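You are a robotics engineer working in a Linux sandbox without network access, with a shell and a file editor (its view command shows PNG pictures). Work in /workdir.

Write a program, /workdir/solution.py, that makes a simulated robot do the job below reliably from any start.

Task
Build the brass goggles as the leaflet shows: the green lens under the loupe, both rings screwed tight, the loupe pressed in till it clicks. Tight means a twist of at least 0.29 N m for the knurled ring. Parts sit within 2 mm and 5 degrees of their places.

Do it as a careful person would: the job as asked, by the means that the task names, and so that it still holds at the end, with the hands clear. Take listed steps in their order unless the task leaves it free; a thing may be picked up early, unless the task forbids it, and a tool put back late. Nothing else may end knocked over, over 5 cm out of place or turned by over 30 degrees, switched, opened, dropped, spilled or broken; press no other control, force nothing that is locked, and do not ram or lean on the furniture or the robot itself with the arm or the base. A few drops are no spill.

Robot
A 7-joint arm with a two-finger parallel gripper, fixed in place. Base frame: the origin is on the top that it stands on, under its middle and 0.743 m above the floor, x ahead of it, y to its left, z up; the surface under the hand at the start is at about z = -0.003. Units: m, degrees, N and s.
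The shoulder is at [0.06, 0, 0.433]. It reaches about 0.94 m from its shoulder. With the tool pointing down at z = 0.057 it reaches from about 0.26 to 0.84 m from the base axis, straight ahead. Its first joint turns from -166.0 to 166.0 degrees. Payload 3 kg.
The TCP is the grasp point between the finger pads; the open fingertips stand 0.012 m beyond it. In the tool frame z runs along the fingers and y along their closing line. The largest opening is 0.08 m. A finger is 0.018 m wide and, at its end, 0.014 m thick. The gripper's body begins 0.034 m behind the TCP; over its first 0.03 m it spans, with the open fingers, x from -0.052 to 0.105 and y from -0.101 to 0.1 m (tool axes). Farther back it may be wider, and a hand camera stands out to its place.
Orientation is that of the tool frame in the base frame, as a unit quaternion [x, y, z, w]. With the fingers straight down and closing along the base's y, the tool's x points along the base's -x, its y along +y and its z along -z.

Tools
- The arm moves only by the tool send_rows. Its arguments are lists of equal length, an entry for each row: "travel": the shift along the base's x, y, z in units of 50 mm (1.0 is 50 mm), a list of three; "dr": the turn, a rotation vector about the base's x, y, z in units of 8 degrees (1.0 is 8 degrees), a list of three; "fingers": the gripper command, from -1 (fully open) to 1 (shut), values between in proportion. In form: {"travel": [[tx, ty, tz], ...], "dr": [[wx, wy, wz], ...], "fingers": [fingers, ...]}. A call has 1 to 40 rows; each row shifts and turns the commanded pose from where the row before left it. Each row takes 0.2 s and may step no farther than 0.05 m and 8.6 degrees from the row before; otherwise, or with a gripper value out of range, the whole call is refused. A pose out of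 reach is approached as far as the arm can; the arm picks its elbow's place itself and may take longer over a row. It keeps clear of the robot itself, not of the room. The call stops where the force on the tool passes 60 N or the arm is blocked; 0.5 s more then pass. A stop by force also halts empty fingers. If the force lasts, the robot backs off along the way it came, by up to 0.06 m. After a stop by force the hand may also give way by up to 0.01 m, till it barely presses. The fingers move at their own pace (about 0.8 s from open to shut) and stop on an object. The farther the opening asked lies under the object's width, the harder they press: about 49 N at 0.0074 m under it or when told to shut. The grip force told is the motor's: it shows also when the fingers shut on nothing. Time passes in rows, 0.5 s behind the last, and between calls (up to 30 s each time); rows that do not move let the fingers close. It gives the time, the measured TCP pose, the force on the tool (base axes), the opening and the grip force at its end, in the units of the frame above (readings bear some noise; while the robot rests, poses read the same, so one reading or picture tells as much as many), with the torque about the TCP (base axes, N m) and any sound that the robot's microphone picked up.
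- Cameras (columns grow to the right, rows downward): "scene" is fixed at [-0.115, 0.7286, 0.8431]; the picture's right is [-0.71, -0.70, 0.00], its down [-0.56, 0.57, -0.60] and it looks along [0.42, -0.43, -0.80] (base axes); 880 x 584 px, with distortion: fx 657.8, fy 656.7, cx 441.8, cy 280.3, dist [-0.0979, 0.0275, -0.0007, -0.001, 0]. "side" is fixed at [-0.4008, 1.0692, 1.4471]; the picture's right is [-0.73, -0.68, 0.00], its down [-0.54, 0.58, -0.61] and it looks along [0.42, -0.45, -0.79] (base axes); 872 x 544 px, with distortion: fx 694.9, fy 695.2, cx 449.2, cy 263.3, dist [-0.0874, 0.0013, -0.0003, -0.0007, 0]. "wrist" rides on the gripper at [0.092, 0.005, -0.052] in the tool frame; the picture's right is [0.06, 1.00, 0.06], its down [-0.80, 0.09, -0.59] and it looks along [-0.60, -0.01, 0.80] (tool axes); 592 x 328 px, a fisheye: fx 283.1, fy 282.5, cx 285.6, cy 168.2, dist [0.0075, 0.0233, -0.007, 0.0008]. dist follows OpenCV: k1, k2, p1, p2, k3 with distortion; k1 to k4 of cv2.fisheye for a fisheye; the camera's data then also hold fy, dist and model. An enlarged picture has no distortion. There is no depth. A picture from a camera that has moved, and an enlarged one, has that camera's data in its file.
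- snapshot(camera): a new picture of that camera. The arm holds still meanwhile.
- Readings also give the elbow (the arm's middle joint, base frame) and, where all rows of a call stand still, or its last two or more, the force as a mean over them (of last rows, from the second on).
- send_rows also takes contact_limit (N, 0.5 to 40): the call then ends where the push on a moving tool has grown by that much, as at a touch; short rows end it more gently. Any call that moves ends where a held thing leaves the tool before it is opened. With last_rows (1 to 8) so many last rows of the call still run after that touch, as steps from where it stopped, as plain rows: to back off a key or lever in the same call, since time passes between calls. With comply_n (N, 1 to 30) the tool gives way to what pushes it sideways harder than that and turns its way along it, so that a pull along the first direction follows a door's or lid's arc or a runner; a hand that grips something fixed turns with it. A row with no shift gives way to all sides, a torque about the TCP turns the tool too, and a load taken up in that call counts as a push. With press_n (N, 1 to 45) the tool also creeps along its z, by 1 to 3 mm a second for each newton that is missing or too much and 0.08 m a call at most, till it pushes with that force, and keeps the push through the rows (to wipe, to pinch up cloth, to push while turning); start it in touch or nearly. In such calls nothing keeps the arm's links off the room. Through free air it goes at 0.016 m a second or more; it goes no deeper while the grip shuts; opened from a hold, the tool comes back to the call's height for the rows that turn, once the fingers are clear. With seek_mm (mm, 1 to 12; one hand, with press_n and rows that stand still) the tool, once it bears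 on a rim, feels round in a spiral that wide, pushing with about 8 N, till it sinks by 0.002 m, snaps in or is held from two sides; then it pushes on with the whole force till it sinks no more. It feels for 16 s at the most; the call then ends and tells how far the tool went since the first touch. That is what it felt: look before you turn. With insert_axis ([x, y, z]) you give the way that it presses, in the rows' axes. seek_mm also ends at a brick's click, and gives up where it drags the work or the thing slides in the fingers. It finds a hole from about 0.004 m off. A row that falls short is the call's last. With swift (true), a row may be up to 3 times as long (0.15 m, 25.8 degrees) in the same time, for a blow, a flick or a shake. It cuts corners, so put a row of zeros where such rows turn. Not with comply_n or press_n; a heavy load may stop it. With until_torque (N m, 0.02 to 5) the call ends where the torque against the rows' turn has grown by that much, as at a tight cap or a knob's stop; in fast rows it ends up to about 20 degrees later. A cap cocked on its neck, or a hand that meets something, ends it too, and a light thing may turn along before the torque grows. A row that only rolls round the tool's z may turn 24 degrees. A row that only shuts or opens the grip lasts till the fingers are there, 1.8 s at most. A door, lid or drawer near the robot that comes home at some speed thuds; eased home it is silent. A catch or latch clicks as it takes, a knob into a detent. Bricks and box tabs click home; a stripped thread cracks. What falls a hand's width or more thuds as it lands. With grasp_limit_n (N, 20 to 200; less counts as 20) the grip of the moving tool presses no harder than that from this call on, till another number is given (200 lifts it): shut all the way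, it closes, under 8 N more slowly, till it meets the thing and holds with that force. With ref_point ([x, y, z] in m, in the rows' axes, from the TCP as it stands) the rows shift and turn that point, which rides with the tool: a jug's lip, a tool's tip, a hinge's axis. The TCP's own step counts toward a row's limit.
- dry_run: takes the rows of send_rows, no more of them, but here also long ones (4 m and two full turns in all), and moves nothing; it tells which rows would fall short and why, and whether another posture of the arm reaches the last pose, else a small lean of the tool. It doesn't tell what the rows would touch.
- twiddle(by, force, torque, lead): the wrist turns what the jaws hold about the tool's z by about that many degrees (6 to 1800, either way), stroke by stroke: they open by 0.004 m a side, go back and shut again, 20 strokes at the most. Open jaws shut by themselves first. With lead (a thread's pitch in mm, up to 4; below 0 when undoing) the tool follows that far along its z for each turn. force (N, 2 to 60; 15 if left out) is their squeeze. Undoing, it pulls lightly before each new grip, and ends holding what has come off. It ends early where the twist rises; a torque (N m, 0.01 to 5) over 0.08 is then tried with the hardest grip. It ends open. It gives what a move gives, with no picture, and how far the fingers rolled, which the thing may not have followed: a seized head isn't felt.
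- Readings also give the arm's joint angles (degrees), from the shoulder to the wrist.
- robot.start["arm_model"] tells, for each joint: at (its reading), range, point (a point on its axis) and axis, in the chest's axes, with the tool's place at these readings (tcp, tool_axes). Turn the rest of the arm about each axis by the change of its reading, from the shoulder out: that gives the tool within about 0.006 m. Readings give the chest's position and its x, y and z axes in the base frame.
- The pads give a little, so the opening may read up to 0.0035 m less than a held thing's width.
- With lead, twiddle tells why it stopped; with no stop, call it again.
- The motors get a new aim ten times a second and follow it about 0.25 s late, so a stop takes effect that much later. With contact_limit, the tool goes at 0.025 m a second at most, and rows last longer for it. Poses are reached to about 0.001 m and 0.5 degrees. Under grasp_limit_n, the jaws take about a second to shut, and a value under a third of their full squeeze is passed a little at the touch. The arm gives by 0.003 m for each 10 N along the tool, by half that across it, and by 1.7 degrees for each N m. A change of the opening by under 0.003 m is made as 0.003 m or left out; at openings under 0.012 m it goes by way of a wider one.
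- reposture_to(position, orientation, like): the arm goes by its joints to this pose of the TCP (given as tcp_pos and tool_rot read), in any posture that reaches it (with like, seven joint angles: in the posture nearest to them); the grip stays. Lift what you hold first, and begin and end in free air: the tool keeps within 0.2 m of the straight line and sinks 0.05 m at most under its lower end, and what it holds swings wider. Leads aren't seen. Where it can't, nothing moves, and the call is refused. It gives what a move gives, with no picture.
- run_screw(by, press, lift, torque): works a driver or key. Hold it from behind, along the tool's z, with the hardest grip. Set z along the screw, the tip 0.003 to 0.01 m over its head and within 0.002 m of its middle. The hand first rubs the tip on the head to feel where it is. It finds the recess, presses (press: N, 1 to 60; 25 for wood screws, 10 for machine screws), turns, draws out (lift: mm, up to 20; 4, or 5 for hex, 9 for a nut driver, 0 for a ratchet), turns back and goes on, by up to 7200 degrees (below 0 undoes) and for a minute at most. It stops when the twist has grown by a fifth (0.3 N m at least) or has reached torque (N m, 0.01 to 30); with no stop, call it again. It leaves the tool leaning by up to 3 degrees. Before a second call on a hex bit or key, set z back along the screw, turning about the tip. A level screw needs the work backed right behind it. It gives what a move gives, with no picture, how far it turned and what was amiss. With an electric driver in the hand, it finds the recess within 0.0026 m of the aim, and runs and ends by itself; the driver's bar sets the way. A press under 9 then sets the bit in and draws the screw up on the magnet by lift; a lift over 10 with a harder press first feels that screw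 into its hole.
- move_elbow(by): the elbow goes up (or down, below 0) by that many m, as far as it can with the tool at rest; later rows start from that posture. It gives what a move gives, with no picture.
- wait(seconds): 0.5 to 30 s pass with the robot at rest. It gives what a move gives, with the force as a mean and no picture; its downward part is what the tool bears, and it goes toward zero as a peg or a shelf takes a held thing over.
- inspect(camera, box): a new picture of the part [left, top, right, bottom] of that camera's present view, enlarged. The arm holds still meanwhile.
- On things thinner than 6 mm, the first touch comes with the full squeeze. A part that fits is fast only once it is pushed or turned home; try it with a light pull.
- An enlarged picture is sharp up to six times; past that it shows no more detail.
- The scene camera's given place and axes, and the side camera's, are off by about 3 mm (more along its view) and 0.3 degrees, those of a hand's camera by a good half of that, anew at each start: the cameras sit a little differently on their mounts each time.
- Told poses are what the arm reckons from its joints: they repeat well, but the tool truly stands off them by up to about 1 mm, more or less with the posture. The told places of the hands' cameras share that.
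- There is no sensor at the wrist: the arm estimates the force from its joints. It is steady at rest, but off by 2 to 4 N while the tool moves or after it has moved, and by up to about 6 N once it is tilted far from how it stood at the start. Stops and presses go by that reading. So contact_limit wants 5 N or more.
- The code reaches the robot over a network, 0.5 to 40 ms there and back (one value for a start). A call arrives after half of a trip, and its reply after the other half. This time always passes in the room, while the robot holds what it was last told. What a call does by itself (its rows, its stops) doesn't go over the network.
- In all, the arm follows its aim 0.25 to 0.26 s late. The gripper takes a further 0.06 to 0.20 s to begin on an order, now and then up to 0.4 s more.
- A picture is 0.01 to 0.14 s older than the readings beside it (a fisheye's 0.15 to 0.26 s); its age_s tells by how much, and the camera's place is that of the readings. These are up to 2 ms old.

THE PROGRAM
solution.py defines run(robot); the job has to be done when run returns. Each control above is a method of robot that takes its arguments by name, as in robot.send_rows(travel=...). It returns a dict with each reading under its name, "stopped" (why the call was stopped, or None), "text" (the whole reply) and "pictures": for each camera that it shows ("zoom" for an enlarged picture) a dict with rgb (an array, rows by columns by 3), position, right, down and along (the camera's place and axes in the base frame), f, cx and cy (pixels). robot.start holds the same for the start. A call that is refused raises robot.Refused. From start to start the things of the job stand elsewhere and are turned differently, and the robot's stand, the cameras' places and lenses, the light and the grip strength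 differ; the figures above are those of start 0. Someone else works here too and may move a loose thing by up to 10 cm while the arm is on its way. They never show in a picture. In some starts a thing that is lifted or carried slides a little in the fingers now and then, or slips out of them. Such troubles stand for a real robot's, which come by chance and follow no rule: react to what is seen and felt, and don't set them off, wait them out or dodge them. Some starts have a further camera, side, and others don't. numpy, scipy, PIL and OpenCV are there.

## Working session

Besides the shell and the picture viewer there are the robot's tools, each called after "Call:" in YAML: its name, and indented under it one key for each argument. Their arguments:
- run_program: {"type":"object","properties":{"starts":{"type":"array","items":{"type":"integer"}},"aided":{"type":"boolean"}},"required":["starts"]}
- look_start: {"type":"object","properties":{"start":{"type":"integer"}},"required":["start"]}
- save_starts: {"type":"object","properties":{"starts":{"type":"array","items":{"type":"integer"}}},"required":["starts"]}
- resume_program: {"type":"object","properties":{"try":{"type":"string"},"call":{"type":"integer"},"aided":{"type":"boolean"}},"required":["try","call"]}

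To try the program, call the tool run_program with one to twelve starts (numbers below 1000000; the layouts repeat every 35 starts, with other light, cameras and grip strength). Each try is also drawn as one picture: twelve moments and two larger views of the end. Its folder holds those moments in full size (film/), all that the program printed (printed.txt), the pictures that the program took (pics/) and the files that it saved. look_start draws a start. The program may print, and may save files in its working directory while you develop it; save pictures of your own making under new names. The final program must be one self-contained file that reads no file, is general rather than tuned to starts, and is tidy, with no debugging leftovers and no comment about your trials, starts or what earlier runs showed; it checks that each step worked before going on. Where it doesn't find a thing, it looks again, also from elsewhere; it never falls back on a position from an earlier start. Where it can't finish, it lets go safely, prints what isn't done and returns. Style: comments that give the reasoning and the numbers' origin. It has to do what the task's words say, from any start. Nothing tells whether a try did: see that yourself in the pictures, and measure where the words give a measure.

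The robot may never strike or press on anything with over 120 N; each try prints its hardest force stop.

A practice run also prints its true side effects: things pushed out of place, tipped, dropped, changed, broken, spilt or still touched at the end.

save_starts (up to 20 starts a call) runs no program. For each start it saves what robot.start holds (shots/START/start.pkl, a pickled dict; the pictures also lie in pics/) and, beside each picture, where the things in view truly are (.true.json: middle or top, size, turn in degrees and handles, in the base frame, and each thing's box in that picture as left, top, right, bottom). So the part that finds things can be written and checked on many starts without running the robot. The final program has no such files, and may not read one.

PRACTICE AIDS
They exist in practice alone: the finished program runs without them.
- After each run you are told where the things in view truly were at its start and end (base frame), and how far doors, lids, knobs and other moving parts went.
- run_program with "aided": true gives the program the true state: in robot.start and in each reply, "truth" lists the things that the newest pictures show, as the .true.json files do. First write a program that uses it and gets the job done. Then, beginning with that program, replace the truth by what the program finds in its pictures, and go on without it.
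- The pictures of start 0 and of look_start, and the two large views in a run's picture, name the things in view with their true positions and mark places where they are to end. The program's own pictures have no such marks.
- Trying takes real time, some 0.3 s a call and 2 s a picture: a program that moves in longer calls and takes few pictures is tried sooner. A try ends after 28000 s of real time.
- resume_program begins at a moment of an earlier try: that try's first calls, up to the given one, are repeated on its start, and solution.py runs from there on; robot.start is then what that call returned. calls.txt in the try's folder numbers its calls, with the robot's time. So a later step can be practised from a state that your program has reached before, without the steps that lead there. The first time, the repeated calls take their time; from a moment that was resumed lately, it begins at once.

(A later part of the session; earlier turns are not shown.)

```bash
cd /workdir && cat src/p4_arm.py src/p5_pilot.py
```

```text
# ---------------------------------------------------------------------------------------
# The robot
# ---------------------------------------------------------------------------------------

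ROW_SHIFT, ROW_TURN, ROW_TIME, MOST_ROWS = 0.05, 8.0, 0.2, 40    # send_rows' units and limit


class Chain:
    """The arm's kinematics, from robot.start["arm_model"]; postures come in stacks."""

    def __init__(self, start):
        model = start["arm_model"]
        chest = pose(start["chest position"], np.transpose(start["chest axes"]))
        self.at = np.array(model["at"])
        self.low, self.high = np.transpose(model["range"])
        self.points = carried(chest, model["point"])
        self.axes = unit(np.array(model["axis"]) @ chest[:3, :3].T)
        axes = Rotation.from_matrix(np.transpose(model["tool_axes"])).as_matrix()
        self.tool = chest @ pose(model["tcp"], axes)

    def forward(self, postures):
        """The tool's poses, and a point on each joint's axis and that axis."""
        link = pose(np.zeros((len(postures), 3)))
        points, axes = [], []
        for point, axis, change in zip(self.points, self.axes, (postures - self.at).T):
            points.append(link[:, :3, :3] @ point + link[:, :3, 3])
            axes.append(link[:, :3, :3] @ axis)
            link = link @ pose(point) @ turn(np.outer(change, axis)) @ pose(-point)
        return link @ self.tool, np.stack(points, 1), np.stack(axes, 1)

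    def solve(self, postures, goals, rounds, spare=False):
        """Postures that reach the goals by the least change, as the robot's own rows do, and
        whether they do. With `spare` the free elbow also draws the joints off their limits."""
        postures = np.array(np.broadcast_to(postures, (len(goals), 7)))
        middle, half = (self.high + self.low) / 2, (self.high - self.low) / 2
        for left in range(rounds, -1, -1):
            tools, points, axes = self.forward(postures)
            error = np.c_[(goals - tools)[:, :3, 3], np.radians(turn_between(tools, goals))]
            if not left:
                return postures, length(error) < 0.5 * MM
            rates = np.concatenate([np.cross(axes, tools[:, None, :3, 3] - points), axes], -1)
            jacobian = np.swapaxes(rates, 1, 2)
            wish = np.zeros(postures.shape + (1,))
            if spare and left > 5:
                off = (postures - middle) / half
                wish[..., 0] = -0.25 * off ** 7 - 0.15 * off * [0, 0, 1, 0, 0, 0, 0]
            damped = jacobian @ rates + 1e-4 * np.eye(6)
            step = wish + rates @ np.linalg.solve(damped, error[..., None] - jacobian @ wish)
            step = np.degrees(step[..., 0])
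            step /= np.maximum(1, np.abs(step).max(1, keepdims=True) / 20)
            postures = np.clip(postures + step, self.low, self.high)

    def margin(self, postures):
        """How far each posture's tightest joint is from its limit."""
        return np.minimum(postures - self.low, self.high - postures).min(-1)

    def arm_balls(self, postures):
        """Balls over the forearm and the wrist's housing, in the base frame."""
        _, points, axes = self.forward(postures)
        elbow, wrist = points[:, 3], points[:, 5]
        centres = [elbow] + [wrist - back * axes[:, 4] for back in np.linspace(0, 0.36, 7)]
        centres += [wrist - back * axes[:, 4] + out * axes[:, 5]
                    for back, out in ((0, 0.07), (0.06, 0.06), (0.12, 0.04))]
        centres = np.stack(centres, 1)
        return np.concatenate([centres, np.full(centres.shape[:2] + (1,), 0.06)], -1)


class Arm:
    """Sends the robot's calls and keeps its newest readings."""

    def __init__(self, robot):
        self.robot = robot
        self.chain = Chain(robot.start)
        self.sounds = ""
        self.read(robot.start)
        self.aim = self.tool            # the commanded pose, from which rows count
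        self.asked = self.opening       # the opening asked

    def read(self, reply):
        self.force, self.torque = np.array(reply["force"]), np.array(reply["wrist_torque"])
        self.sounds += str(reply.get("heard") or "")
        self.tool = pose(reply["tcp_pos"], Rotation.from_quat(reply["tool_rot"]).as_matrix())
        self.posture = np.array(reply["joint angles"])
        self.opening = reply["gripper_width"]
        self.stop = reply["stopped"] or ""

    def call(self, name, **arguments):
        """Runs a control after which the commanded pose is where the tool stands."""
        self.read(getattr(self.robot, name)(**arguments))
        self.aim = self.tool
        if "left the tool" in self.stop:
            raise Setback("the part slipped out of the fingers")

    def rows(self, count, shift=np.zeros(3), spin=np.zeros(3), **options):
        fingers = float(np.clip(1 - 2 * self.asked / FULL_OPENING, -1, 1))
        self.call("send_rows", travel=[(shift / count / ROW_SHIFT).tolist()] * count,
                  dr=[(spin / count / ROW_TURN).tolist()] * count, fingers=[fingers] * count,
                  **options)

    def line(self, goal, speed=0.06, **options):
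        """Moves the tool straight to a pose; tells whether it got there without a stop."""
        shift, spin = (goal - self.aim)[:3, 3], turn_between(self.aim, goal)
        count = max(length(shift) / (speed * ROW_TIME), length(spin) / ROW_TURN, 1)
        self.rows(int(min(np.ceil(count), MOST_ROWS)), shift, spin, **options)
        if not self.stop:
            self.aim = goal
        return not self.stop

    def shift(self, vector, **options):
        return self.line(pose(vector) @ self.aim, **options)

    def jaws(self, opening, **options):
        aim, self.asked = self.aim, min(opening, FULL_OPENING)
        self.rows(2, **options)
        self.aim = aim

    def swing(self, posture):
        """Moves by the joints, in legs short enough to follow the path that was checked.
        Tells whether the robot agreed to."""
        first = self.posture
        legs = int(np.abs((posture - first)[:6]).max() // 50) + 1
        for waypoint in np.linspace(first, posture, legs + 1)[1:]:
            goal = self.chain.forward(waypoint[None])[0][0]
            try:
                self.call("reposture_to", position=goal[:3, 3].tolist(), like=waypoint.tolist(),
                          orientation=Rotation.from_matrix(goal[:3, :3]).as_quat().tolist())
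            except self.robot.Refused:
                return False
            if self.stop:
                raise Setback(f"the arm stopped on its way: {self.stop}")
            self.aim = goal
        return True

    def rest(self):
        """Lets the arm settle, for a picture is up to a quarter of a second old."""
        self.read(self.robot.wait(seconds=0.5))


class Room:
    """The furniture as a map of heights, and the distance from it throughout the arm's reach."""
    CELL, RADIUS, CEILING = 7 * MM, 1.05, 0.62

    def __init__(self, hub, level, cloud):
        self.level = level
        steps = np.arange(-self.RADIUS, self.RADIUS, self.CELL)
        self.corner = hub + (steps[0], steps[0], level)
        cells = hub[:2] + np.column_stack(grid(steps, steps)).reshape(len(steps), -1, 2)
        heights = np.full(cells.shape[:2], -1.0)
        cloud = cloud[(cloud[:, 2] > level + 0.022) & (length((cloud - hub)[:, :2]) < 1)]
        indices = np.round((cloud - self.corner)[:, :2] / self.CELL).astype(int)
        np.maximum.at(heights, tuple(indices.T), cloud[:, 2])
        heights = np.maximum(ndimage.grey_closing(heights, 4), self.leaflet_and_wall(cells, cloud))
        # The robot's own stand: the raised plate, the arm's column on it and the pole behind.
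        x, y = np.moveaxis(cells, -1, 0)
        heights[(x > -0.195) & (x < 0.148) & (y > -0.13) & (y < 0.215)] = 0.10
        heights[length(cells - hub[:2]) < 0.08] = 0.45
        heights[length(cells - (-0.16, 0.17)) < 0.05] = self.CEILING
        self.heights = heights
        filled = heights[..., None] >= level + np.arange(0, self.CEILING, self.CELL) - self.CELL / 2
        self.field = ndimage.distance_transform_edt(~filled).astype(np.float32) * self.CELL

    def leaflet_and_wall(self, cells, cloud):
        """Blank paper and plaster have no edges, so the leaflet's slope is drawn through its
        print, and the wall that it stands against is put up behind its ridge."""
        tall, sheet = cloud[cloud[:, 2] > self.level + 0.09], []
        for trio in RANDOM.choice(tall, (300, 3)) if len(tall) else ():
            normal = unit(np.cross(*(trio[1:] - trio[0])))
            near = tall[np.abs((tall - trio[0]) @ normal) < 4 * MM]
            if 0.25 < abs(normal[2]) < 0.75 and len(near) > len(sheet):
                sheet = near
        if len(sheet) < 100:
            return -1
        centre = sheet.mean(0)
        normal = np.linalg.eigh(np.cov(sheet.T))[1][:, 0]
        slope = -normal[:2] / normal[2]
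        sideways = unit(slope[::-1] * (1, -1))
        first, last = np.percentile(sheet[:, :2] @ sideways, (0.5, 99.5)) + (-0.02, 0.02)
        ridge = np.percentile(sheet[:, 2], 99.5) + 0.015
        plane = centre[2] + (cells - centre[:2]) @ slope
        paper = np.where((cells @ sideways > first) & (cells @ sideways < last), plane, -1)
        return np.where(plane > ridge + 0.05, self.CEILING, np.minimum(paper, ridge))

    def distance(self, points):
        indices = np.moveaxis((points - self.corner) / self.CELL, -1, 0)
        return ndimage.map_coordinates(self.field, indices, order=1, mode="nearest")


def unease(gap, comfort):
    """A cost that grows from 0 at a comfortable gap to 1 at none."""
    return (1 - gap / comfort).clip(0) ** 2


class Pilot:
    """Chooses among poses of the tool and brings the arm there without touching anything."""

    def __init__(self, arm, camera, things):
        self.arm, self.chain, self.hand, self.things = arm, arm.chain, camera.hand, things
        self.hub = self.chain.points[0] * (1, 1, 0)
        self.room = Room(self.hub, 0, np.zeros((0, 3)))
        self.held = None        # the thing in the fingers, with its pose in the tool frame

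    def gap(self, centres, radii, floor=0.0):
        """For each set of balls, its least distance from the room and the known things."""
        # The map is good to about 4 mm.
        gaps = np.minimum(self.room.distance(centres) - 4 * MM,
                          centres[..., 2] - self.room.level - floor)
        for thing in self.things.values():
            reach = length(thing.shape.edges[:, :3]).max() * thing.scale
            near = length(centres - thing.pose[:3, 3]) < reach + radii + 0.03
            gaps[near] = np.minimum(gaps[near], thing.distance(centres[near]))
        return (gaps - radii).min(-1)

    def tool_gap(self, tools, parts, floor=0.0):
        return self.gap(carried(tools, parts[:, :3]), parts[:, 3], floor)

    def arm_gap(self, postures):
        parts = self.chain.arm_balls(postures)
        return self.gap(parts[..., :3], parts[..., 3])

    def weigh(self, goals, costs, backs, openings):
        """Adds to each goal's cost for crowding and for awkward joints, on a straight way in
        from `backs` behind it. Gives the costs, infinite where the hand or the arm doesn't
        fit, and the postures from which to go in. A cost of 1 is a mild dislike."""
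        costs = np.array(np.broadcast_to(costs, len(goals)), float)
        ways = [pose(share * backs) @ goals for share in (0, 0.15, 0.4, 0.7, 1)]
        fingers = np.vstack([finger_balls(opening) for opening in openings])
        for parts, floor, least, comfort in ((self.hand, 0, 2, 30), (fingers, -1, 0.3, 6)):
            live = np.isfinite(costs)
            gaps = np.min([self.tool_gap(tools[live], parts, floor) for tools in ways], 0) / MM
            costs[live] += np.where(gaps > least, 4 * unease(gaps, comfort), np.inf)
        live = np.argsort(costs)[:min(np.isfinite(costs).sum(), 160)]
        best, postures = np.full(len(goals), np.inf), np.zeros((len(goals), 7))
        outward = bearing(goals[live, :3, 3] - self.hub)
        seeds = [np.outer(outward, np.eye(7)[0]) + (0, 20, 0, 130, twist, 40, roll)
                 for twist, roll in itertools.product((-80, 0, 80), (-135, 45))]
        for seed in [self.arm.posture, *seeds] if len(live) else ():
            outer, reached = self.chain.solve(seed, ways[-1][live], 35, spare=True)
            inner, inside = self.chain.solve(outer, goals[live], 6)
            margin = np.minimum(self.chain.margin(outer), self.chain.margin(inner))
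            gaps = np.minimum(self.arm_gap(outer), self.arm_gap(inner))
            trip = np.abs(outer - self.arm.posture) @ (1, 1, 1, 1, 1, 1, 0.5) / 150
            total = costs[live] + 3 * unease(margin, 20) + 3 * unease(gaps, 0.04) + trip
            better = reached & inside & (margin > 2) & (gaps > 5 * MM) & (total < best[live])
            best[live[better]], postures[live[better]] = total[better], outer[better]
        return best, postures

    def travel_gap(self, postures):
        """The least gap round the arm, the hand and its load in each posture. They also stay
        as high as a loose part stands, in case one has been moved into the way."""
        parts = [self.hand, finger_balls(self.arm.opening)]
        if self.held:
            points = carried(self.held.pose, self.held.shape.edges[::5, :3] * self.held.scale)
            parts.append(np.c_[points, np.zeros(len(points))])
        tools = self.chain.forward(postures)[0]
        return np.minimum(self.tool_gap(tools, np.vstack(parts), 0.02), self.arm_gap(postures))

    def route(self, posture):
        """The lowest clear chain of postures to this one, or None."""
        ends = np.array([self.arm.posture, posture])
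        tools, end_gaps = self.chain.forward(ends)[0], self.travel_gap(ends)
        for height, inward in ((0, 0), (0.11, 0), (0.16, 0), (0.24, 0), (0.24, 1), (0.4, 1)):
            spokes = (tools[:, :3, 3] - self.hub) * (1, 1, 0)
            shifts = (np.outer((height - tools[:, 2, 3]).clip(0), Z)
                      + inward * (0.38 * unit(spokes) - spokes))
            vias, reached = self.chain.solve(ends, pose(shifts) @ tools, 25)
            stops = [ends[0], *vias[reached & (length(shifts) > 5 * MM)], ends[1]]
            path = np.vstack([np.linspace(first, last, int(np.abs(last - first).max() / 1.5) + 5)
                              for first, last in zip(stops, stops[1:])])
            # 12 mm are wanted, except near an end that has less.
            away = length(path[:, None] - ends)
            wanted = np.minimum(12 * MM, (end_gaps - MM + away * MM / 2).min(1))
            if (self.travel_gap(path) > wanted).all():
                return stops[1:]
        return None

    def reach(self, goals, costs, backs=np.zeros(3), openings=None):
        """Goes to `backs` behind the best of the goals, and tells which one that is."""
        costs, postures = self.weigh(goals, costs, backs, openings or [self.arm.opening])
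        for index in np.argsort(costs)[:min(np.isfinite(costs).sum(), 8)]:
            stops = self.route(postures[index])
            if stops and all(self.arm.swing(stop) for stop in stops):
                return index
        raise Setback("the hand finds no room there")
```

```bash
cd /workdir && cat src/p6_scout.py
```

```text
# ---------------------------------------------------------------------------------------
# Finding things
# ---------------------------------------------------------------------------------------

SHAPES = {"frame": FRAME, "stand": STAND, "green lens": GREEN_LENS, "red lens": RED_LENS,
          "first ring": RING, "second ring": RING, "first guard": GUARD, "second guard": GUARD,
          "loupe": LOUPE}
REACH = 0.92    # no part farther from the first axis could be taken
FOUND = 0.55    # a right fit finds some 0.8 of a thing's edges, a wrong one under 0.45


class Scout:
    """Looks for things with the hand camera and keeps their poses up to date."""

    def __init__(self, arm, camera, pilot):
        self.arm, self.camera, self.pilot, self.things = arm, camera, pilot, pilot.things
        self.last_seen = {}

    def photo(self):
        self.arm.rest()
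        picture = self.arm.robot.snapshot(camera="wrist")["pictures"]["wrist"]
        return View(self.camera, self.camera.straightened(picture), self.arm.opening)

    def zoom(self, point, radius):
        self.arm.rest()
        box = self.camera.box(self.arm.tool, point, radius)
        picture = self.arm.robot.inspect(camera="wrist", box=box)["pictures"]["zoom"]
        return View(self.camera, picture, self.arm.opening)

    def viewpoints(self, point, distance, count):
        """Stops at so many places, well apart, from which the camera has a point in sight. The
        line of sight is 30 degrees off the fingers' direction, where they hide nothing."""
        heading, lean, farther = grid(np.arange(0, 360, 15), (-20, -5, 10, 25), (1, 1.25, 1.6))
        focus = self.camera.mount[:3, 3] + np.outer(distance * farther, carried(turn(-30 * Y), Z))
        goals = pose(point) @ pointing_down(heading, lean) @ pose(-focus)
        sights = (goals @ self.camera.mount)[:, :3, 3] - point
        costs = (lean / 20) ** 2 + 6 * (farther - 1)
        for _ in range(count):
            index = self.pilot.reach(goals, costs)
            yield
            costs = costs + 10 * unease(angle_between(sights, sights[index]), 70)

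    def close_views(self, point, radius, count):
        return [self.zoom(point, radius)
                for _ in self.viewpoints(point, max(0.145, 2.5 * radius), count)]

    def sweep(self):
        """Plain pictures of the whole bench from two arcs round the arm's first axis. The arcs
        lie above the leaflet (0.3 high) and short of the wall; the fixed camera, which is
        aimed at the work, tells on which side of the robot the bench is."""
        scene, hub = self.arm.robot.start["pictures"]["scene"], self.pilot.hub
        sight = np.divide(scene["along"], -scene["along"][2])
        middle = bearing(scene["position"] + scene["position"][2] * sight - hub)
        bearings = middle + np.linspace(-65, 80, 9)
        here = bearing(self.arm.tool[:3, 3] - hub)
        if wrapped(here - bearings.mean()) > 0:
            bearings = bearings[::-1]
        views = []
        for azimuth, (radius, height, lean) in itertools.product(bearings, ((0.3, 0.37, 25),
                                                                           (0.42, 0.45, 10))):
            goal = (pose(hub) @ turn(azimuth * Z) @ pose((radius, 0, height))
                    @ pointing_down(180, lean))
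            with contextlib.suppress(Setback):          # the robot's pole may be in the way
                self.pilot.reach(goal[None], 0)
                views.append(self.photo())
        return views

    def others(self, name):
        return [thing for key, thing in self.things.items() if key not in (name, "jig")]

    def measure(self, name, views, guess, spread):
        """Notes a thing's exact pose if the views show it near the guess; tells if they do."""
        share, thing = fit(views, guess, spread, self.others(name))
        if share < FOUND:
            return False
        if thing.shape is GUARD:
            places = thing.pose @ turn(np.outer(np.arange(-30, 30), Z))
            thing = thing.at(places[outline_scores(views, SPOKES, places, thing.size, MM).argmax()])
        self.things[name] = thing
        return True

    def guesses(self, name, views, plan):
        shape, frame = SHAPES[name], self.things["frame"]
        spread = freedom(2, 4, 12, 5) if shape is LOUPE else freedom(2, 1, 0, 3)
        return search(views, plan, shape, frame.size, frame.pose[2, 3], spread, self.others(name),
                      12 if shape is LOUPE else 4)

    def confirm(self, name, guess):
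        """Looks closely at a guess, and notes the thing if it is there."""
        loupe = guess.shape is LOUPE
        try:
            views = self.close_views(guess.middle, 0.055, 3 if loupe else 2)
        except Setback:
            return False
        return self.measure(name, views, guess, freedom(3, 3, 12, 6) if loupe else freedom(3, 2, 3, 2))

    def lose(self, name, near):
        self.things.pop(name, None)
        self.last_seen[name] = near

    def where(self, name):
        """A thing as last seen. One that is missing is sought round where it last was, and
        then all over the bench."""
        if name in self.things:
            return self.things[name]
        for nearby in (True, False) if name in self.last_seen else (False,):
            centre = self.last_seen[name] if nearby else self.pilot.hub
            centre = np.r_[centre[:2], self.pilot.room.level + 8 * MM]
            views = [self.photo() for _ in self.viewpoints(centre, 0.3, 3)] if nearby else self.sweep()
            plan = Plan(views, centre, 0.25 if nearby else REACH)
            for score, guess in self.guesses(name, views, plan)[:4]:
                if score > 0.3 and self.confirm(name, guess):
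                    return self.things[name]
        raise Setback(f"the {name} is nowhere to be seen")

    def map_room(self, cloud, level):
        for thing in self.things.values():
            cloud = cloud[thing.distance(cloud) > 15 * MM]
        self.pilot.room = Room(self.pilot.hub, level, cloud)

    def gauge_frame(self, guess):
        """Measures the frame, and with it the kit's size, the bench's level and the camera's
        error; tells whether the guess was the frame."""
        pads, views = [], []
        for _ in self.viewpoints(guess.middle, 0.2, 4):
            views.append(self.zoom(guess.middle, 0.08))
            pads = pads or [self.zoom(carried(self.arm.tool, side * 0.045 * Y), 0.02)
                            for side in (-1, 1)]
        calibrate(self.camera, pads, [], guess)
        # Only the socket tells the frame's two ends apart.
        fits = [fit(views, guess.at(guess.pose @ turn(half * Z)), freedom(3, 4, 0, 1.5, 0.015))
                for half in (0, 180)]
        share, frame = calibrate(self.camera, pads, views, max(fits, key=lambda one: one[0])[1])
        self.things.update(frame=frame, jig=Thing(JIG, frame.pose, frame.size))
        return share > 0.45

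    def take_stock(self):
        """Maps the bench and finds the frame, the loupe's stand and the parts."""
        views = self.sweep()
        centre = self.pilot.hub + 5 * MM * Z
        guesses = search(views, Plan(views, centre, REACH), FRAME, 1, -3 * MM,
                         freedom(3, 4, 0, 3, 0.04), count=4)
        if not guesses:
            raise Setback("the goggle frame is nowhere to be seen")
        self.map_room(edge_cloud(views), guesses[0][1].pose[2, 3])
        if not any(self.gauge_frame(guess) for _, guess in guesses):
            raise Setback("the goggle frame is nowhere to be seen")
        # With the camera's error known, the same pictures give a truer map.
        level = self.things["frame"].pose[2, 3]
        plan = Plan(views, self.pilot.hub + (level + 8 * MM) * Z, REACH)
        for name in list(SHAPES)[1:]:
            for score, guess in self.guesses(name, views, plan)[:5]:
                if guess.shape in RADIUS and score > 0.65:
                    self.things[name] = guess
                if name in self.things or self.confirm(name, guess):
                    break
        self.map_room(edge_cloud(views), level)
```

```bash
cd /workdir && cat src/p7_job.py; cat dev/dbg.py dev/b.sh dev/sum.py dev/lib.py dev/ed.py
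```

```text
# ---------------------------------------------------------------------------------------
# Grips
# ---------------------------------------------------------------------------------------

# How far over a round part's foot the fingertips take it; half of a lens sinks into its cup.
TIP_HEIGHT = {RED_LENS: 8.9, GREEN_LENS: 8.9, GUARD: 1.5, RING: 4}


def round_grips(thing):
    """Tool poses that take a round part by its wall, and their costs."""
    heading, lean, higher = grid(np.arange(0, 360, 7.5), (0, -8, 8, -16, 16, -25, 25), (0, 2.5))
    corner = 9 * np.abs(np.sin(np.radians(lean)))       # a leaning fingertip's corner dips
    height = (np.maximum(TIP_HEIGHT[thing.shape] * thing.size, 1.5 + corner) + higher) * MM
    goals = thing.pose @ pose(np.outer(height, Z)) @ pointing_down(heading, lean) @ pose(-TIP * Z)
    return goals, np.abs(lean) / 6 + higher


def knob_grips(loupe, headings, slopes):
    """For each heading and slope against the loupe's axis, tool poses that take its knob, and
    their costs, which are least where the knob lies deepest between the pads."""
    heading, slope, along, beyond = grid(headings, slopes, np.arange(45, 60, 1.0), np.arange(0, 10, 0.75))
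    goals = (pose(np.outer(along * loupe.scale, Z)) @ pointing_down(heading, slope)
             @ pose(np.outer(beyond * MM - TIP, Z)))
    axis = carried(inverse(goals), np.outer(np.arange(40, 57), Z) * loupe.scale)
    inside = np.minimum(9 * MM - np.abs(axis[..., 0]), TIP - axis[..., 2])
    hold = (inside / (5 * MM)).clip(0, 1).mean(1)
    return loupe.pose @ goals, np.where(hold > 0.1, 1.5 / (hold + 0.01), np.inf)


# ---------------------------------------------------------------------------------------
# The job
# ---------------------------------------------------------------------------------------

TOUCH = 7       # N; the arm's force reading alone wanders by up to 4
HOVER = 0.022   # how far over the first touch a part is checked, with its seat still in sight

# Where a round part's foot comes to lie in the frame, and how far over that it may first touch.
# A ring lies on the start of its thread; three turns of 1.5 mm pitch then draw it down.
SEAT = {RED_LENS: (LEDGE, 8), GREEN_LENS: (LEDGE, 8), GUARD: (CUP_TOP, 8), RING: (37.2, 12)}
PITCH, TIGHT_FOOT = 1.5, 33

# Tight is 0.29 N m, and the wrist's own friction adds up to 0.2 to its reading.
TIGHT_READING, AIMED_READING = 0.5, 0.65


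class Builder:
    """The steps of the job. Each begins from where things are, so it can be tried again."""

    def __init__(self, robot):
        self.arm, self.things = Arm(robot), {}
        camera = Camera(robot.snapshot(camera="wrist")["pictures"]["wrist"], self.arm.tool)
        self.pilot = Pilot(self.arm, camera, self.things)
        self.scout = Scout(self.arm, camera, self.pilot)
        self.taken = None       # the held part's name and the tool's pose when it took it

    def pick(self, name, goals, costs, width, force):
        """Takes a part by the best of the grips, after a last look that it is still there."""
        arm, thing = self.arm, self.things[name]
        backs = -0.065 * goals[:, :3, 2]
        index = self.pilot.reach(goals, costs, backs, (width + 2 * MM, width + 9 * MM))
        view = self.scout.zoom(thing.middle, 0.045)
        if not self.scout.measure(name, [view], thing, freedom(3, 1, 1, thing.shape is LOUPE)):
            self.scout.lose(name, thing.middle)
            raise Setback(f"the {name} is no longer where it was")
        seen = self.things[name]
        if length(seen.middle - thing.middle) > 6 * MM:
            raise Setback(f"the {name} has shifted")
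        goal = pose(seen.middle - thing.middle) @ goals[index]
        arm.jaws(width + 9 * MM)
        if arm.line(pose(backs[index] / 8) @ goal, contact_limit=TOUCH):
            arm.line(goal, 0.01, contact_limit=TOUCH)
        if length((arm.tool - goal)[:3, 3]) > 2.5 * MM:
            self.scout.lose(name, seen.middle)
            raise Setback(f"the fingers met something on their way to the {name}")
        arm.jaws(0, grasp_limit_n=force)
        if abs(arm.opening - width) > 2.5 * MM:
            self.scout.lose(name, seen.middle)
            raise Setback(f"the fingers missed the {name}")
        self.taken = name, goal
        self.pilot.held = seen.at(inverse(goal) @ self.things.pop(name).pose)
        upright = seen.pose[2, 2] > 0.9         # then it may sit in something: draw it out straight
        arm.shift(0.04 * (seen.pose[:3, 2] if upright else Z), speed=0.04)
        self.measure_held()

    def measure_held(self):
        """Sees how the part lies in the fingers now; it may have slid."""
        held = self.pilot.held
        guess, loupe = held.at(self.arm.tool @ held.pose), held.shape is LOUPE
        view = self.scout.zoom(guess.middle, 0.055 if loupe else 0.04)
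        share, seen = fit([view], guess, freedom(2, 2, 4, 4 * loupe), tries=24)
        if share < FOUND:
            raise Setback(f"the {self.taken[0]} is not in the fingers as it was taken")
        self.pilot.held = seen.at(inverse(view.tool) @ seen.pose)

    def lower(self, base, seats, costs, depth, allowance):
        """Lowers the held part into the best of the seats, which are poses in the base thing's
        own frame. It may touch `depth` above the seat and must get within `allowance` of it."""
        arm, pilot, scout = self.arm, self.pilot, self.scout

        def goals():
            return self.things[base].pose @ seats @ inverse(pilot.held.pose)

        for _ in range(5):
            index = pilot.reach(goals(), costs, (depth + HOVER) * Z)
            planned = goals()[index]
            view = scout.zoom(carried(self.things[base].pose, seats[index, :3, 3]), 0.05)
            scout.measure(base, [view], self.things[base], freedom(0.7, 0.4, 0, 0.5))
            self.measure_held()
            goal = goals()[index]
            if length((goal - planned)[:3, 3]) > 4 * MM or length(turn_between(goal, planned)) > 4:
                continue
            if arm.line(pose((depth + 3 * MM) * Z) @ goal, contact_limit=TOUCH):
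                arm.line(pose(-MM * Z) @ goal, 0.008, contact_limit=TOUCH + 2)
            if (arm.tool - goal)[2, 3] < allowance:
                return
            arm.line(pose((depth + HOVER) * Z) @ goal, 0.03)
        raise Setback(f"the {self.taken[0]} does not go into its seat")

    def let_go(self):
        """Opens a little, rises clear, and only then opens wide."""
        arm, held = self.arm, self.pilot.held
        if held:
            self.things[self.taken[0]], self.pilot.held = held.at(arm.tool @ held.pose), None
        arm.jaws(max(arm.asked, arm.opening + 10 * MM * (arm.asked == 0)))
        if arm.tool[2, 3] < 0.1:
            arm.shift(0.05 * Z)
        arm.jaws(FULL_OPENING)

    def lies_at(self, name, seat, within):
        """Whether a part, as last seen, stands upright at a point of the frame (in its mm)."""
        thing = self.scout.where(name)
        off = self.things["frame"].local(thing.pose[:3, 3]) - seat
        return max(length(off[:2]), abs(off[2])) < within and angle_between(thing.pose[:3, 2], Z) < 3.5

    def check(self, name, seat, within):
        """Looks whether a part that was let go sits in its seat; in doubt, from more sides."""
        for count in (1, 3):
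            frame = self.things["frame"]
            views = self.scout.close_views(frame.point(*seat) + 0.012 * Z, 0.055, count)
            # The frame has a little play in its jig.
            self.scout.measure("frame", views, frame, freedom(0.7, 0.4, 0, 1))
            found = self.scout.measure(name, views, self.things[name],
                                       freedom(1.5, 1.5, 3, 2 * (name == "loupe")))
            if found and self.lies_at(name, seat, within):
                return
        if not found:
            self.scout.lose(name, frame.point(*seat))
        raise Setback(f"the {name} does not sit right")

    def survey(self):
        self.arm.jaws(FULL_OPENING)
        self.arm.shift(max(0.37 - self.arm.tool[2, 3], 0) * Z, speed=0.15)
        self.scout.take_stock()

    def mount(self, name, cup):
        """Sets a lens, a guard or a ring on one of the cups."""
        shape, scale = SHAPES[name], self.things["frame"].scale
        foot, depth = SEAT[shape]
        seat = np.r_[CUPS[cup], foot]
        if self.lies_at(name, seat, 1.5):
            return
        thing = self.things[name]
        rim = carried(thing.pose, shape.edges[:, :3] * scale)
        way_up = rim + np.linspace(0, 0.03, 7)[:, None, None] * Z
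        if self.scout.where("loupe").distance(way_up).min() < 3 * MM:
            self.stand_loupe()
        self.pick(name, *round_grips(thing), 2 * RADIUS[shape] * scale, 35)
        # A guard's spokes go along the strap, as on the leaflet. Leaning fingers would meet the
        # cup before a lens is right down, so they may let it slide the last bit.
        spin, short = grid(np.arange(0, 360, 60 if shape is GUARD else 10), (0, 1.5, 3, 4.5))
        seats = pose(seat * scale + np.outer(short, Z) * MM) @ turn(np.outer(spin, Z))
        self.lower("frame", seats, 2 * short, depth * scale, 2 * MM)
        self.let_go()
        self.check(name, seat, 1.5)

    def screw_on(self, name, cup):
        """Sets a ring on its thread, runs it down, and draws it tight."""
        arm, tight = self.arm, np.r_[CUPS[cup], TIGHT_FOOT]
        if not self.lies_at(name, tight + 1.5 * Z, 2.5):        # not on its thread yet
            self.mount(name, cup)
        frame, ring = self.things["frame"], self.things[name]
        opening = 2 * RADIUS[RING] * ring.scale + 7 * MM
        centre = np.r_[frame.point(*tight)[:2], ring.point(0, 0, TIP_HEIGHT[RING])[2] + TIP]
        goals = pose(centre) @ pointing_down(np.arange(0, 360, 10), 0)
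        goal = goals[self.pilot.reach(goals, 0, 0.04 * Z, [opening])]
        arm.jaws(opening)
        if not arm.line(goal, 0.02, contact_limit=TOUCH, grasp_limit_n=200):
            self.scout.lose(name, ring.middle)
            raise Setback(f"the fingers met something on their way to the {name}")
        arm.call("twiddle", by=1260, force=20, torque=0.3, lead=PITCH * ring.size)
        # The seat stiffens by about 0.05 N m a degree, so small steps find the twist closely.
        arm.jaws(opening)
        arm.rows(3, spin=20 * Z)
        arm.jaws(0)
        twist = 0
        for _ in range(30):
            arm.rows(1, spin=-1.5 * Z)
            twist = max(twist, arm.torque[2])
            if twist > AIMED_READING:
                break
        self.let_go()
        self.things[name] = ring.at(pose(frame.point(*tight)))
        self.check(name, tight, 1.2)
        if twist < TIGHT_READING:
            raise Setback(f"the {name} is not tight")

    def stand_seats(self):
        """The four ways in which the loupe's square peg fits its stand."""
        stand = self.scout.where("stand")
        return (pose((STAND_SOCKET_TOP - PEG_LENGTH) * stand.scale * Z)
                @ turn(np.outer((45, 135, 225, 315), Z)))

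    def lying_grips(self, loupe):
        """Grips across the knob of the lying loupe, costed also by how well the arm can then
        set it upright in its stand. For each slope, the deepest that has room is kept."""
        width, up = 2 * KNOB_RADIUS * loupe.scale, bearing(loupe.pose[2, :3])
        tips = np.vstack([finger_balls(width + more * MM) for more in (2, 9)])
        tips = tips[tips[:, 2] > -15 * MM]
        grips, prices = [], []
        for roll, side, slope in itertools.product((0, -12, 12), (-1, 1), (85, 80, 75, 70, 60, 52, 45)):
            goals, costs = knob_grips(loupe, [up + roll + 90 + 90 * side], [side * slope])
            costs[self.pilot.tool_gap(goals, tips) < 0.7 * MM] = np.inf
            grips.append(goals[costs.argmin()])
            prices.append(costs.min())
        seats = self.stand_seats()
        stood = (self.things["stand"].pose @ seats @ inverse(loupe.pose))[:, None] @ grips
        costs = self.pilot.weigh(stood.reshape(-1, 4, 4), np.tile(prices, 4), 0.033 * Z, [width])[0]
        return np.array(grips), costs.reshape(4, -1).min(0)

    def stand_loupe(self):
        """The loupe lies on its side, but must be held from above to go into the frame; its
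        stand holds it upright while the hand changes its grip."""
        loupe = self.scout.where("loupe")
        if loupe.pose[2, 2] > 0.9:
            return
        self.pick("loupe", *self.lying_grips(loupe), 2 * KNOB_RADIUS * loupe.scale, 200)
        self.lower("stand", self.stand_seats(), 0, PEG_LENGTH * loupe.scale, 3 * MM)
        self.let_go()
        loupe = self.things["loupe"]
        if not self.scout.confirm("loupe", loupe):
            self.scout.lose("loupe", loupe.middle)
            raise Setback("the loupe does not stand in its stand")

    def press(self, most):
        """Pushes down in steps of 5 N until something clicks, giving way to any push sideways:
        the arm yields by 0.3 mm a newton along the tool and by half that across it."""
        arm = self.arm
        first, floor = arm.force * (1, 1, 0), arm.tool[2, 3] - 7 * MM
        for _ in range(16):
            if arm.sounds or arm.force[2] > most or arm.tool[2, 3] < floor:
                break
            arm.shift((arm.force - first) * (0.1, 0.1, 0) * MM - 1.5 * MM * Z)
        arm.line(arm.tool)

    def fit_loupe(self):
        """Plugs the loupe into the frame, with its lens over the green one."""
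        arm, scale = self.arm, self.things["frame"].scale
        seat = np.r_[SOCKET_AT, SOCKET_TOP - PEG_LENGTH]
        if not self.lies_at("loupe", seat, 4):
            self.stand_loupe()
            self.pick("loupe", *knob_grips(self.things["loupe"], (0, 180), [0]),
                      2 * KNOB_RADIUS * scale, 200)
            arm.sounds = ""
            self.lower("frame", pose(seat * scale) @ turn([225 * Z]), 0, PEG_LENGTH * scale, 4 * MM)
            self.press(25)                      # more would slide the knob through the pads
            self.let_go()
        if not arm.sounds:
            top = self.things["loupe"].point(0, 0, LOUPE_LENGTH)
            goals = pose(top + (TIP + 4 * MM) * Z) @ pointing_down(np.arange(0, 360, 15), 0)
            arm.jaws(0)
            goal = goals[self.pilot.reach(goals, 0, 0.02 * Z)]
            arm.line(pose(-8 * MM * Z) @ goal, 0.01, contact_limit=TOUCH)
            self.press(48)                      # push fits take up to 42 N; the arm stops at 60
            self.let_go()
        self.check("loupe", seat, 1.2)
        if not arm.sounds:
            raise Setback("the loupe has not clicked")

    def recover(self):
        """Frees the hand after a setback. A part still held goes back where it came from."""
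        arm, pilot = self.arm, self.pilot
        if pilot.held:
            name, origin = self.taken
            with contextlib.suppress(Setback):
                arm.rest()
                if arm.opening > 3 * MM:
                    pilot.reach((pose(0.03 * Z) @ origin)[None], 0)
                    arm.line(origin, 0.015, contact_limit=TOUCH)
            pilot.held = None
            self.scout.lose(name, arm.tool[:3, 3])
        self.let_go()

    def withdraw(self):
        next(self.scout.viewpoints(self.things["frame"].middle, 0.3, 1))

    def build(self):
        """Takes the leaflet's steps in order; a step that keeps failing ends the job."""
        steps = [("find the kit", self.survey),
                 ("set the green lens in its cup", self.mount, "green lens", 0),
                 ("set the red lens in its cup", self.mount, "red lens", 1),
                 ("put a guard over the green lens", self.mount, "first guard", 0),
                 ("put a guard over the red lens", self.mount, "second guard", 1),
                 ("screw a ring over the green lens", self.screw_on, "first ring", 0),
                 ("screw a ring over the red lens", self.screw_on, "second ring", 1),
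                 ("click the loupe in", self.fit_loupe),
                 ("take the hand away", self.withdraw)]
        for index, (_, step, *arguments) in enumerate(steps):
            for _ in range(8):
                try:
                    step(*arguments)
                    break
                except (Setback, self.arm.robot.Refused) as setback:
                    reason = setback
                    self.recover()
            else:
                print(f"Stopped because {reason}. Not done:",
                      "; ".join(title for title, *_ in steps[index:]))
                return
        print("The goggles are built.")


def run(robot):
    Builder(robot).build()

# ---- development only -------------------------------------------------------------
import sys, pickle, time, traceback, os
np.set_printoptions(suppress=True,precision=1,linewidth=220)
class DBG: out=None; fits=[]; n=0; rec=[]; t0=time.time(); calls=0; weigh=None; pilot=None; cam=None
def log(*a):
    if DBG.out: print('%4d %3d'%(time.time()-DBG.t0,DBG.calls),*a,file=DBG.out,flush=True)
def _draw(view,things,others=()):
    im=view.rgb[:,:,::-1].astype(np.uint8).copy()
    for t in things:
        for u in visible_edges(view,t,others)[2]: cv2.circle(im,(int(u[0]*16),int(u[1]*16)),14,(255,255,0),-1,cv2.LINE_AA,4)
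    return im
def tstr(t): return '%s %s tilt%.1f yaw%.1f'%(t.shape.name,t.pose[:3,3]/MM,angle_between(t.pose[:3,2],Z),bearing(t.pose[:3,0]))
_fit=fit
def fit(views,guess,spread,others=(),*a,**k):
    share,t=_fit(views,guess,spread,others,*a,**k); DBG.n+=1
    log('FIT#%d %.2f'%(DBG.n,share),tstr(t),'d',(t.middle-guess.middle)/MM,'r',turn_between(guess.pose,t.pose),'s%.3f'%t.size)
    for i,v in enumerate(views): cv2.imwrite('f%03d_%d.jpg'%(DBG.n,i),_draw(v,[t],others),[1,85])
    return share,t
_cal=calibrate
def calibrate(camera,*a):
    share,t=_cal(camera,*a); log('CAL %.2f'%share,tstr(t),'s%.4f'%t.size,camera.error[:3,3]/MM,10*turn_between(pose(),camera.error)); return share,t
_search=search
def search(views,plan,shape,*a,**k):
    G=_search(views,plan,shape,*a,**k); log('SEARCH',shape.name,' '.join('%.2f%s'%(s,(g.middle/MM).astype(int)) for s,g in G[:4]))
    t=plan.tint; cv2.imwrite('plan%d.jpg'%DBG.calls,(np.exp(np.dstack([-t[...,1],0*t[...,0],t[...,0]]))*110).clip(0,255).astype(np.uint8))
    return G
_room=Room.__init__
def _r(self,hub,level,cloud,*a):
    _room(self,hub,level,cloud,*a); im=cv2.applyColorMap((np.sqrt(self.heights.clip(0)/.35)*255).clip(0,255).astype(np.uint8),cv2.COLORMAP_TURBO)
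    for t in (DBG.pilot.things.values() if DBG.pilot else ()):
        ij=((carried(t.pose,t.shape.edges[:,:3]*t.scale)-self.corner)/self.CELL).round().astype(int); im[ij[:,0],ij[:,1]]=255
    cv2.imwrite('room.png',im); pickle.dump((hub,level,cloud),open('room.pkl','wb')); log('ROOM',len(cloud))
Room.__init__=_r
_weigh=Pilot.weigh
def _w(self,goals,*a,**k):
    DBG.pilot=self; DBG.weigh=(goals,*a); t=time.time(); r=_weigh(self,goals,*a,**k); c=r[0]; i=c.argmin()
    if len(goals)>1: log('weigh %d ok %d best %.1f tilt %.0f q'%(len(goals),np.isfinite(c).sum(),c[i],angle_between(goals[i,:3,2],-Z)),r[1][i].astype(int),'%.1fs'%(time.time()-t))
    return r
Pilot.weigh=_w
def _state():
    p=DBG.pilot; f=lambda t:t and (t.shape.name,t.pose,t.size)
    return dict(things={k:f(t) for k,t in p.things.items()},held=f(p.held),posture=p.arm.posture,opening=p.arm.opening,err=DBG.cam.error,weigh=DBG.weigh)
def _sb(self,*a):
    Exception.__init__(self,*a)
    if DBG.pilot and DBG.pilot.things: log('SETBACK',*a); pickle.dump(_state(),open('sb%d.pkl'%DBG.calls,'wb'))
def _wrapstep(n):
    g=getattr(Builder,n)
    def f(self,*a):
        DBG.cam=self.scout.camera; DBG.pilot=self.pilot; log('STEP',n,*a); pickle.dump(_state(),open('st%d.pkl'%DBG.calls,'wb')); return g(self,*a)
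    setattr(Builder,n,f)
for _n in('survey','mount','screw_on','stand_loupe','fit_loupe','withdraw'): _wrapstep(_n)
_lies=Builder.lies_at
def _l(self,name,seat,within):
    r=_lies(self,name,seat,within); off=self.things['frame'].local(self.things[name].pose[:3,3])-seat
    if length(off)<15: log('AT',name,r,off,'tilt%.1f'%angle_between(self.things[name].pose[:3,2],Z))
    return r
Builder.lies_at=_l
Setback.__init__=_sb
class Proxy:
    def __init__(s,r): s.r=r; s.start=r.start; s.Refused=r.Refused
    def __getattr__(s,name):
        def f(**k):
            try: r=getattr(s.r,name)(**k)
            except s.Refused as e: log('REFUSED',name,e); DBG.rec.append((name,k,str(e))); raise
            DBG.calls+=1; DBG.rec.append((name,k,r))
            if name in('send_rows','twiddle','reposture_to') and (name!='reposture_to' or r['stopped'] or DBG.pilot.held):
                extra={a:b for a,b in r.items() if a not in('text','pictures','truth','tcp_pos','tool_rot','force','wrist_torque','gripper_width','finger_force','joint angles','elbow','chest position','chest axes','time_s','mean force') and b is not None and not a.startswith(('joints al','stopped in'))}
                log(name[:4],'t%.0f'%r['time_s'],(np.sum(k['travel'],0)*50) if 'travel' in k else '',{a:b for a,b in k.items() if np.isscalar(b)} or '','p',np.array(r['tcp_pos'])/MM,'F',r['force'],'Tz',r['wrist_torque'][2],'w%.1f/%.0f'%(r['gripper_width']/MM,r['finger_force']),str(extra).replace('the force on the tool changed by as much as was asked','TOUCH').split('; the commanded')[0][:150] if extra else '')
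            return r
        return f
_run=run
def run(robot):
    DBG.out=open('out.txt','w')
    try: _run(Proxy(robot))
    except Exception: log(traceback.format_exc()); print('CRASH')
    finally:
        if type(robot).__name__!='Replay':
            for _,_,r in DBG.rec:
                for p in (r.get('pictures') or {}).values() if isinstance(r,dict) else (): p['rgb']=cv2.imencode('.png',p['rgb'])[1]
            pickle.dump(dict(start=robot.start,rec=DBG.rec),open('rec.pkl','wb'))
#!/bin/bash
cd /workdir; cat src/p*.py "$@" dev/dbg.py > solution.py; python3 -c "import solution"
import sys,glob,re
for d in sorted(sum([glob.glob(f'/workdir/runs/{r}*') for r in sys.argv[1:]],[]),key=lambda d:int(d.split('start')[1])):
    L=open(d+'/out.txt').read().split('\n'); o=[]; tz=0; prev=''
    for l in L:
        w=l.split()
        if len(w)<3: continue
        if w[2]=='SETBACK': o.append('\n   @%s %s'%(w[1],' '.join(w[3:])[:90]))
        if w[2]=='REFUSED': o.append('REF@'+w[1])
        if w[2].startswith('FIT') and float(w[3])<.66 and w[4]!='goggle': o.append('%s=%s(%s)'%(w[2][3:],w[3],w[4]))
        if w[2]=='AT' and 'False' in l: o.append('@%s %s'%(w[1],' '.join(w[3:])))
        if w[2]=='weigh' and w[7]!='inf' and float(w[7])>14: o.append('cost%s@%s'%(w[7],w[1]))
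        if w[2]=='twid': o.append('tw'+re.search(r"rolled': (\d+)",l)[1]+('' if 'rose' in l else '!'))
        m=re.search(r'Tz (\S+)',l)
        if m: tz=max(tz,float(m[1]))
        if w[2]=='STEP':
            if tz>.4: o.append('T%.2f'%tz)
            tz=0
        if 'heard' in l: o.append(re.search(r"heard': '([^']*)",l)[1]+'@%s(%s)'%(w[1],prev))
        m=re.search(r'F \[.*?, .*?, (\S+)\]',l)
        if m: prev=m[1]
        if 'Traceback' in l: o.append('CRASH '+L[-3][:100])
    print(d.split('/')[-1],open(d+'/printed.txt').read().strip()[:75].replace('The goggles are built.','OK'),'%ss'%[l for l in L if re.match(r' *\d+ +\d+ ',l)][-1].split()[0],*o)
import sys,pickle,glob,time,json
sys.path.insert(0,'/workdir/dev'); from mont import mont
for _f in sorted(glob.glob('/workdir/src/p*.py')): exec(compile(open(_f).read(),_f,'exec'))
np.set_printoptions(suppress=True,precision=3,linewidth=170)
def load(d):
    D=pickle.load(open(d+'/log.pkl','rb')); S=D['start']
    cam=Camera(S['pictures']['wrist'],pose(S['tcp_pos'],Rotation.from_quat(S['tool_rot']).as_matrix()))
    tr={}
    for l in D['log']:
        for t in l.get('truth') or []: tr[(t['name'],tuple(t['centre']))]=t
    return D,cam,list(tr.values())
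def mkview(cam,l): return View(cam,cam.straightened(l['pic']) if 'dist' in l['pic'] else l['pic'],l['w'])
def draw(view,things,others=()):
    im=view.rgb[:,:,::-1].astype(np.uint8).copy(); im[view.valid<.5]=im[view.valid<.5]*.7
    for t in things:
        for u in visible_edges(view,t,others)[2]: cv2.circle(im,(int(u[0]*16),int(u[1]*16)),14,(255,255,0),-1,cv2.LINE_AA,4)
    return im
def sub(f,*pairs):
    import glob
    f=glob.glob('/workdir/src/'+f+'*')[0]; s=open(f).read()
    for a,b in zip(pairs[::2],pairs[1::2]):
        assert s.count(a)==1,(f,a,s.count(a)); s=s.replace(a,b)
    open(f,'w').write(s)
def between(f,a,b,new):
    import glob
    f=glob.glob('/workdir/src/'+f+'*')[0]; s=open(f).read(); assert s.count(a)==1,a
    i=s.index(a); j=s.index(b,i+1) if b else len(s); open(f,'w').write(s[:i]+new+s[j:])
```

```bash
cd /workdir && for s in 1 33 31 2; do echo == $s; tail -5 runs/014_start$s/printed.txt; ls -la runs/014_start$s | head -20; done; du -sh runs; df -h /workdir
```

```text
== 1
total 1256
drwxr-xr-x  4 agent agent    4096 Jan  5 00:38 .
drwxr-xr-x 33 agent agent    4096 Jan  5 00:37 ..
-rw-r--r--  1 agent agent     838 Jan  1  1970 calls.txt
drwxr-xr-x  2 agent agent    4096 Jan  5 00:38 film
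-rw-r--r--  1 agent agent 1118723 Jan  1  1970 film.png
-rw-r--r--  1 agent agent     321 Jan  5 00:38 out.txt
drwxr-xr-x  2 agent agent    4096 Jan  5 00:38 pics
-rw-r--r--  1 agent agent   44914 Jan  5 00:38 plan45.jpg
-rw-r--r--  1 agent agent       0 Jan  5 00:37 printed.txt
-rw-r--r--  1 agent agent     208 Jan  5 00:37 room.pkl
-rw-r--r--  1 agent agent    2142 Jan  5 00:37 room.png
-rw-r--r--  1 agent agent   79636 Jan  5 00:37 solution.py
-rw-r--r--  1 agent agent     431 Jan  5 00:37 st1.pkl
== 33
total 1236
drwxr-xr-x  4 agent agent    4096 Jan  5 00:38 .
drwxr-xr-x 33 agent agent    4096 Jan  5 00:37 ..
-rw-r--r--  1 agent agent     839 Jan  1  1970 calls.txt
drwxr-xr-x  2 agent agent    4096 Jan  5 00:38 film
-rw-r--r--  1 agent agent 1103301 Jan  1  1970 film.png
-rw-r--r--  1 agent agent     321 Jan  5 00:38 out.txt
drwxr-xr-x  2 agent agent    4096 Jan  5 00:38 pics
-rw-r--r--  1 agent agent   37425 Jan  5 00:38 plan45.jpg
-rw-r--r--  1 agent agent       0 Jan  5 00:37 printed.txt
-rw-r--r--  1 agent agent     208 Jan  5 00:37 room.pkl
-rw-r--r--  1 agent agent    2141 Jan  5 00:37 room.png
-rw-r--r--  1 agent agent   79636 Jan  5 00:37 solution.py
-rw-r--r--  1 agent agent     431 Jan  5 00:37 st1.pkl
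== 31
total 1288
drwxr-xr-x  4 agent agent    4096 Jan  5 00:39 .
drwxr-xr-x 33 agent agent    4096 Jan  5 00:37 ..
-rw-r--r--  1 agent agent    1066 Jan  1  1970 calls.txt
drwxr-xr-x  2 agent agent    4096 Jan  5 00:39 film
-rw-r--r--  1 agent agent 1146303 Jan  1  1970 film.png
-rw-r--r--  1 agent agent     318 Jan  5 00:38 out.txt
drwxr-xr-x  2 agent agent    4096 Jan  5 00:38 pics
-rw-r--r--  1 agent agent   52294 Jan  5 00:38 plan57.jpg
-rw-r--r--  1 agent agent       0 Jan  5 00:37 printed.txt
-rw-r--r--  1 agent agent     208 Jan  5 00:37 room.pkl
-rw-r--r--  1 agent agent    2142 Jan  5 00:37 room.png
-rw-r--r--  1 agent agent   79636 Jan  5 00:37 solution.py
-rw-r--r--  1 agent agent     431 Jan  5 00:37 st1.pkl
== 2
total 2892
drwxr-xr-x  4 agent agent    4096 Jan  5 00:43 .
drwxr-xr-x 33 agent agent    4096 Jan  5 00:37 ..
-rw-r--r--  1 agent agent    1704 Jan  1  1970 calls.txt
-rw-r--r--  1 agent agent   54233 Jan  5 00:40 f001_0.jpg
-rw-r--r--  1 agent agent   52802 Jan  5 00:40 f001_1.jpg
-rw-r--r--  1 agent agent   51808 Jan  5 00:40 f001_2.jpg
-rw-r--r--  1 agent agent   53754 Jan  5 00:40 f001_3.jpg
-rw-r--r--  1 agent agent   54021 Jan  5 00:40 f002_0.jpg
-rw-r--r--  1 agent agent   51835 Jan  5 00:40 f002_1.jpg
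-rw-r--r--  1 agent agent   53849 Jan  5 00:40 f002_2.jpg
-rw-r--r--  1 agent agent   52158 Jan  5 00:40 f002_3.jpg
-rw-r--r--  1 agent agent   41778 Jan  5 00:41 f003_0.jpg
-rw-r--r--  1 agent agent   41627 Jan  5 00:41 f003_1.jpg
-rw-r--r--  1 agent agent   37068 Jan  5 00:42 f004_0.jpg
-rw-r--r--  1 agent agent   39954 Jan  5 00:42 f004_1.jpg
-rw-r--r--  1 agent agent   40119 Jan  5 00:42 f004_2.jpg
drwxr-xr-x  2 agent agent    4096 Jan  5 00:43 film
-rw-r--r--  1 agent agent 1370483 Jan  1  1970 film.png
-rw-r--r--  1 agent agent    2560 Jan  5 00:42 out.txt
965M	runs
Filesystem      Size  Used Avail Use% Mounted on
/dev/vda        252G  2.6G   79G   4% /
```

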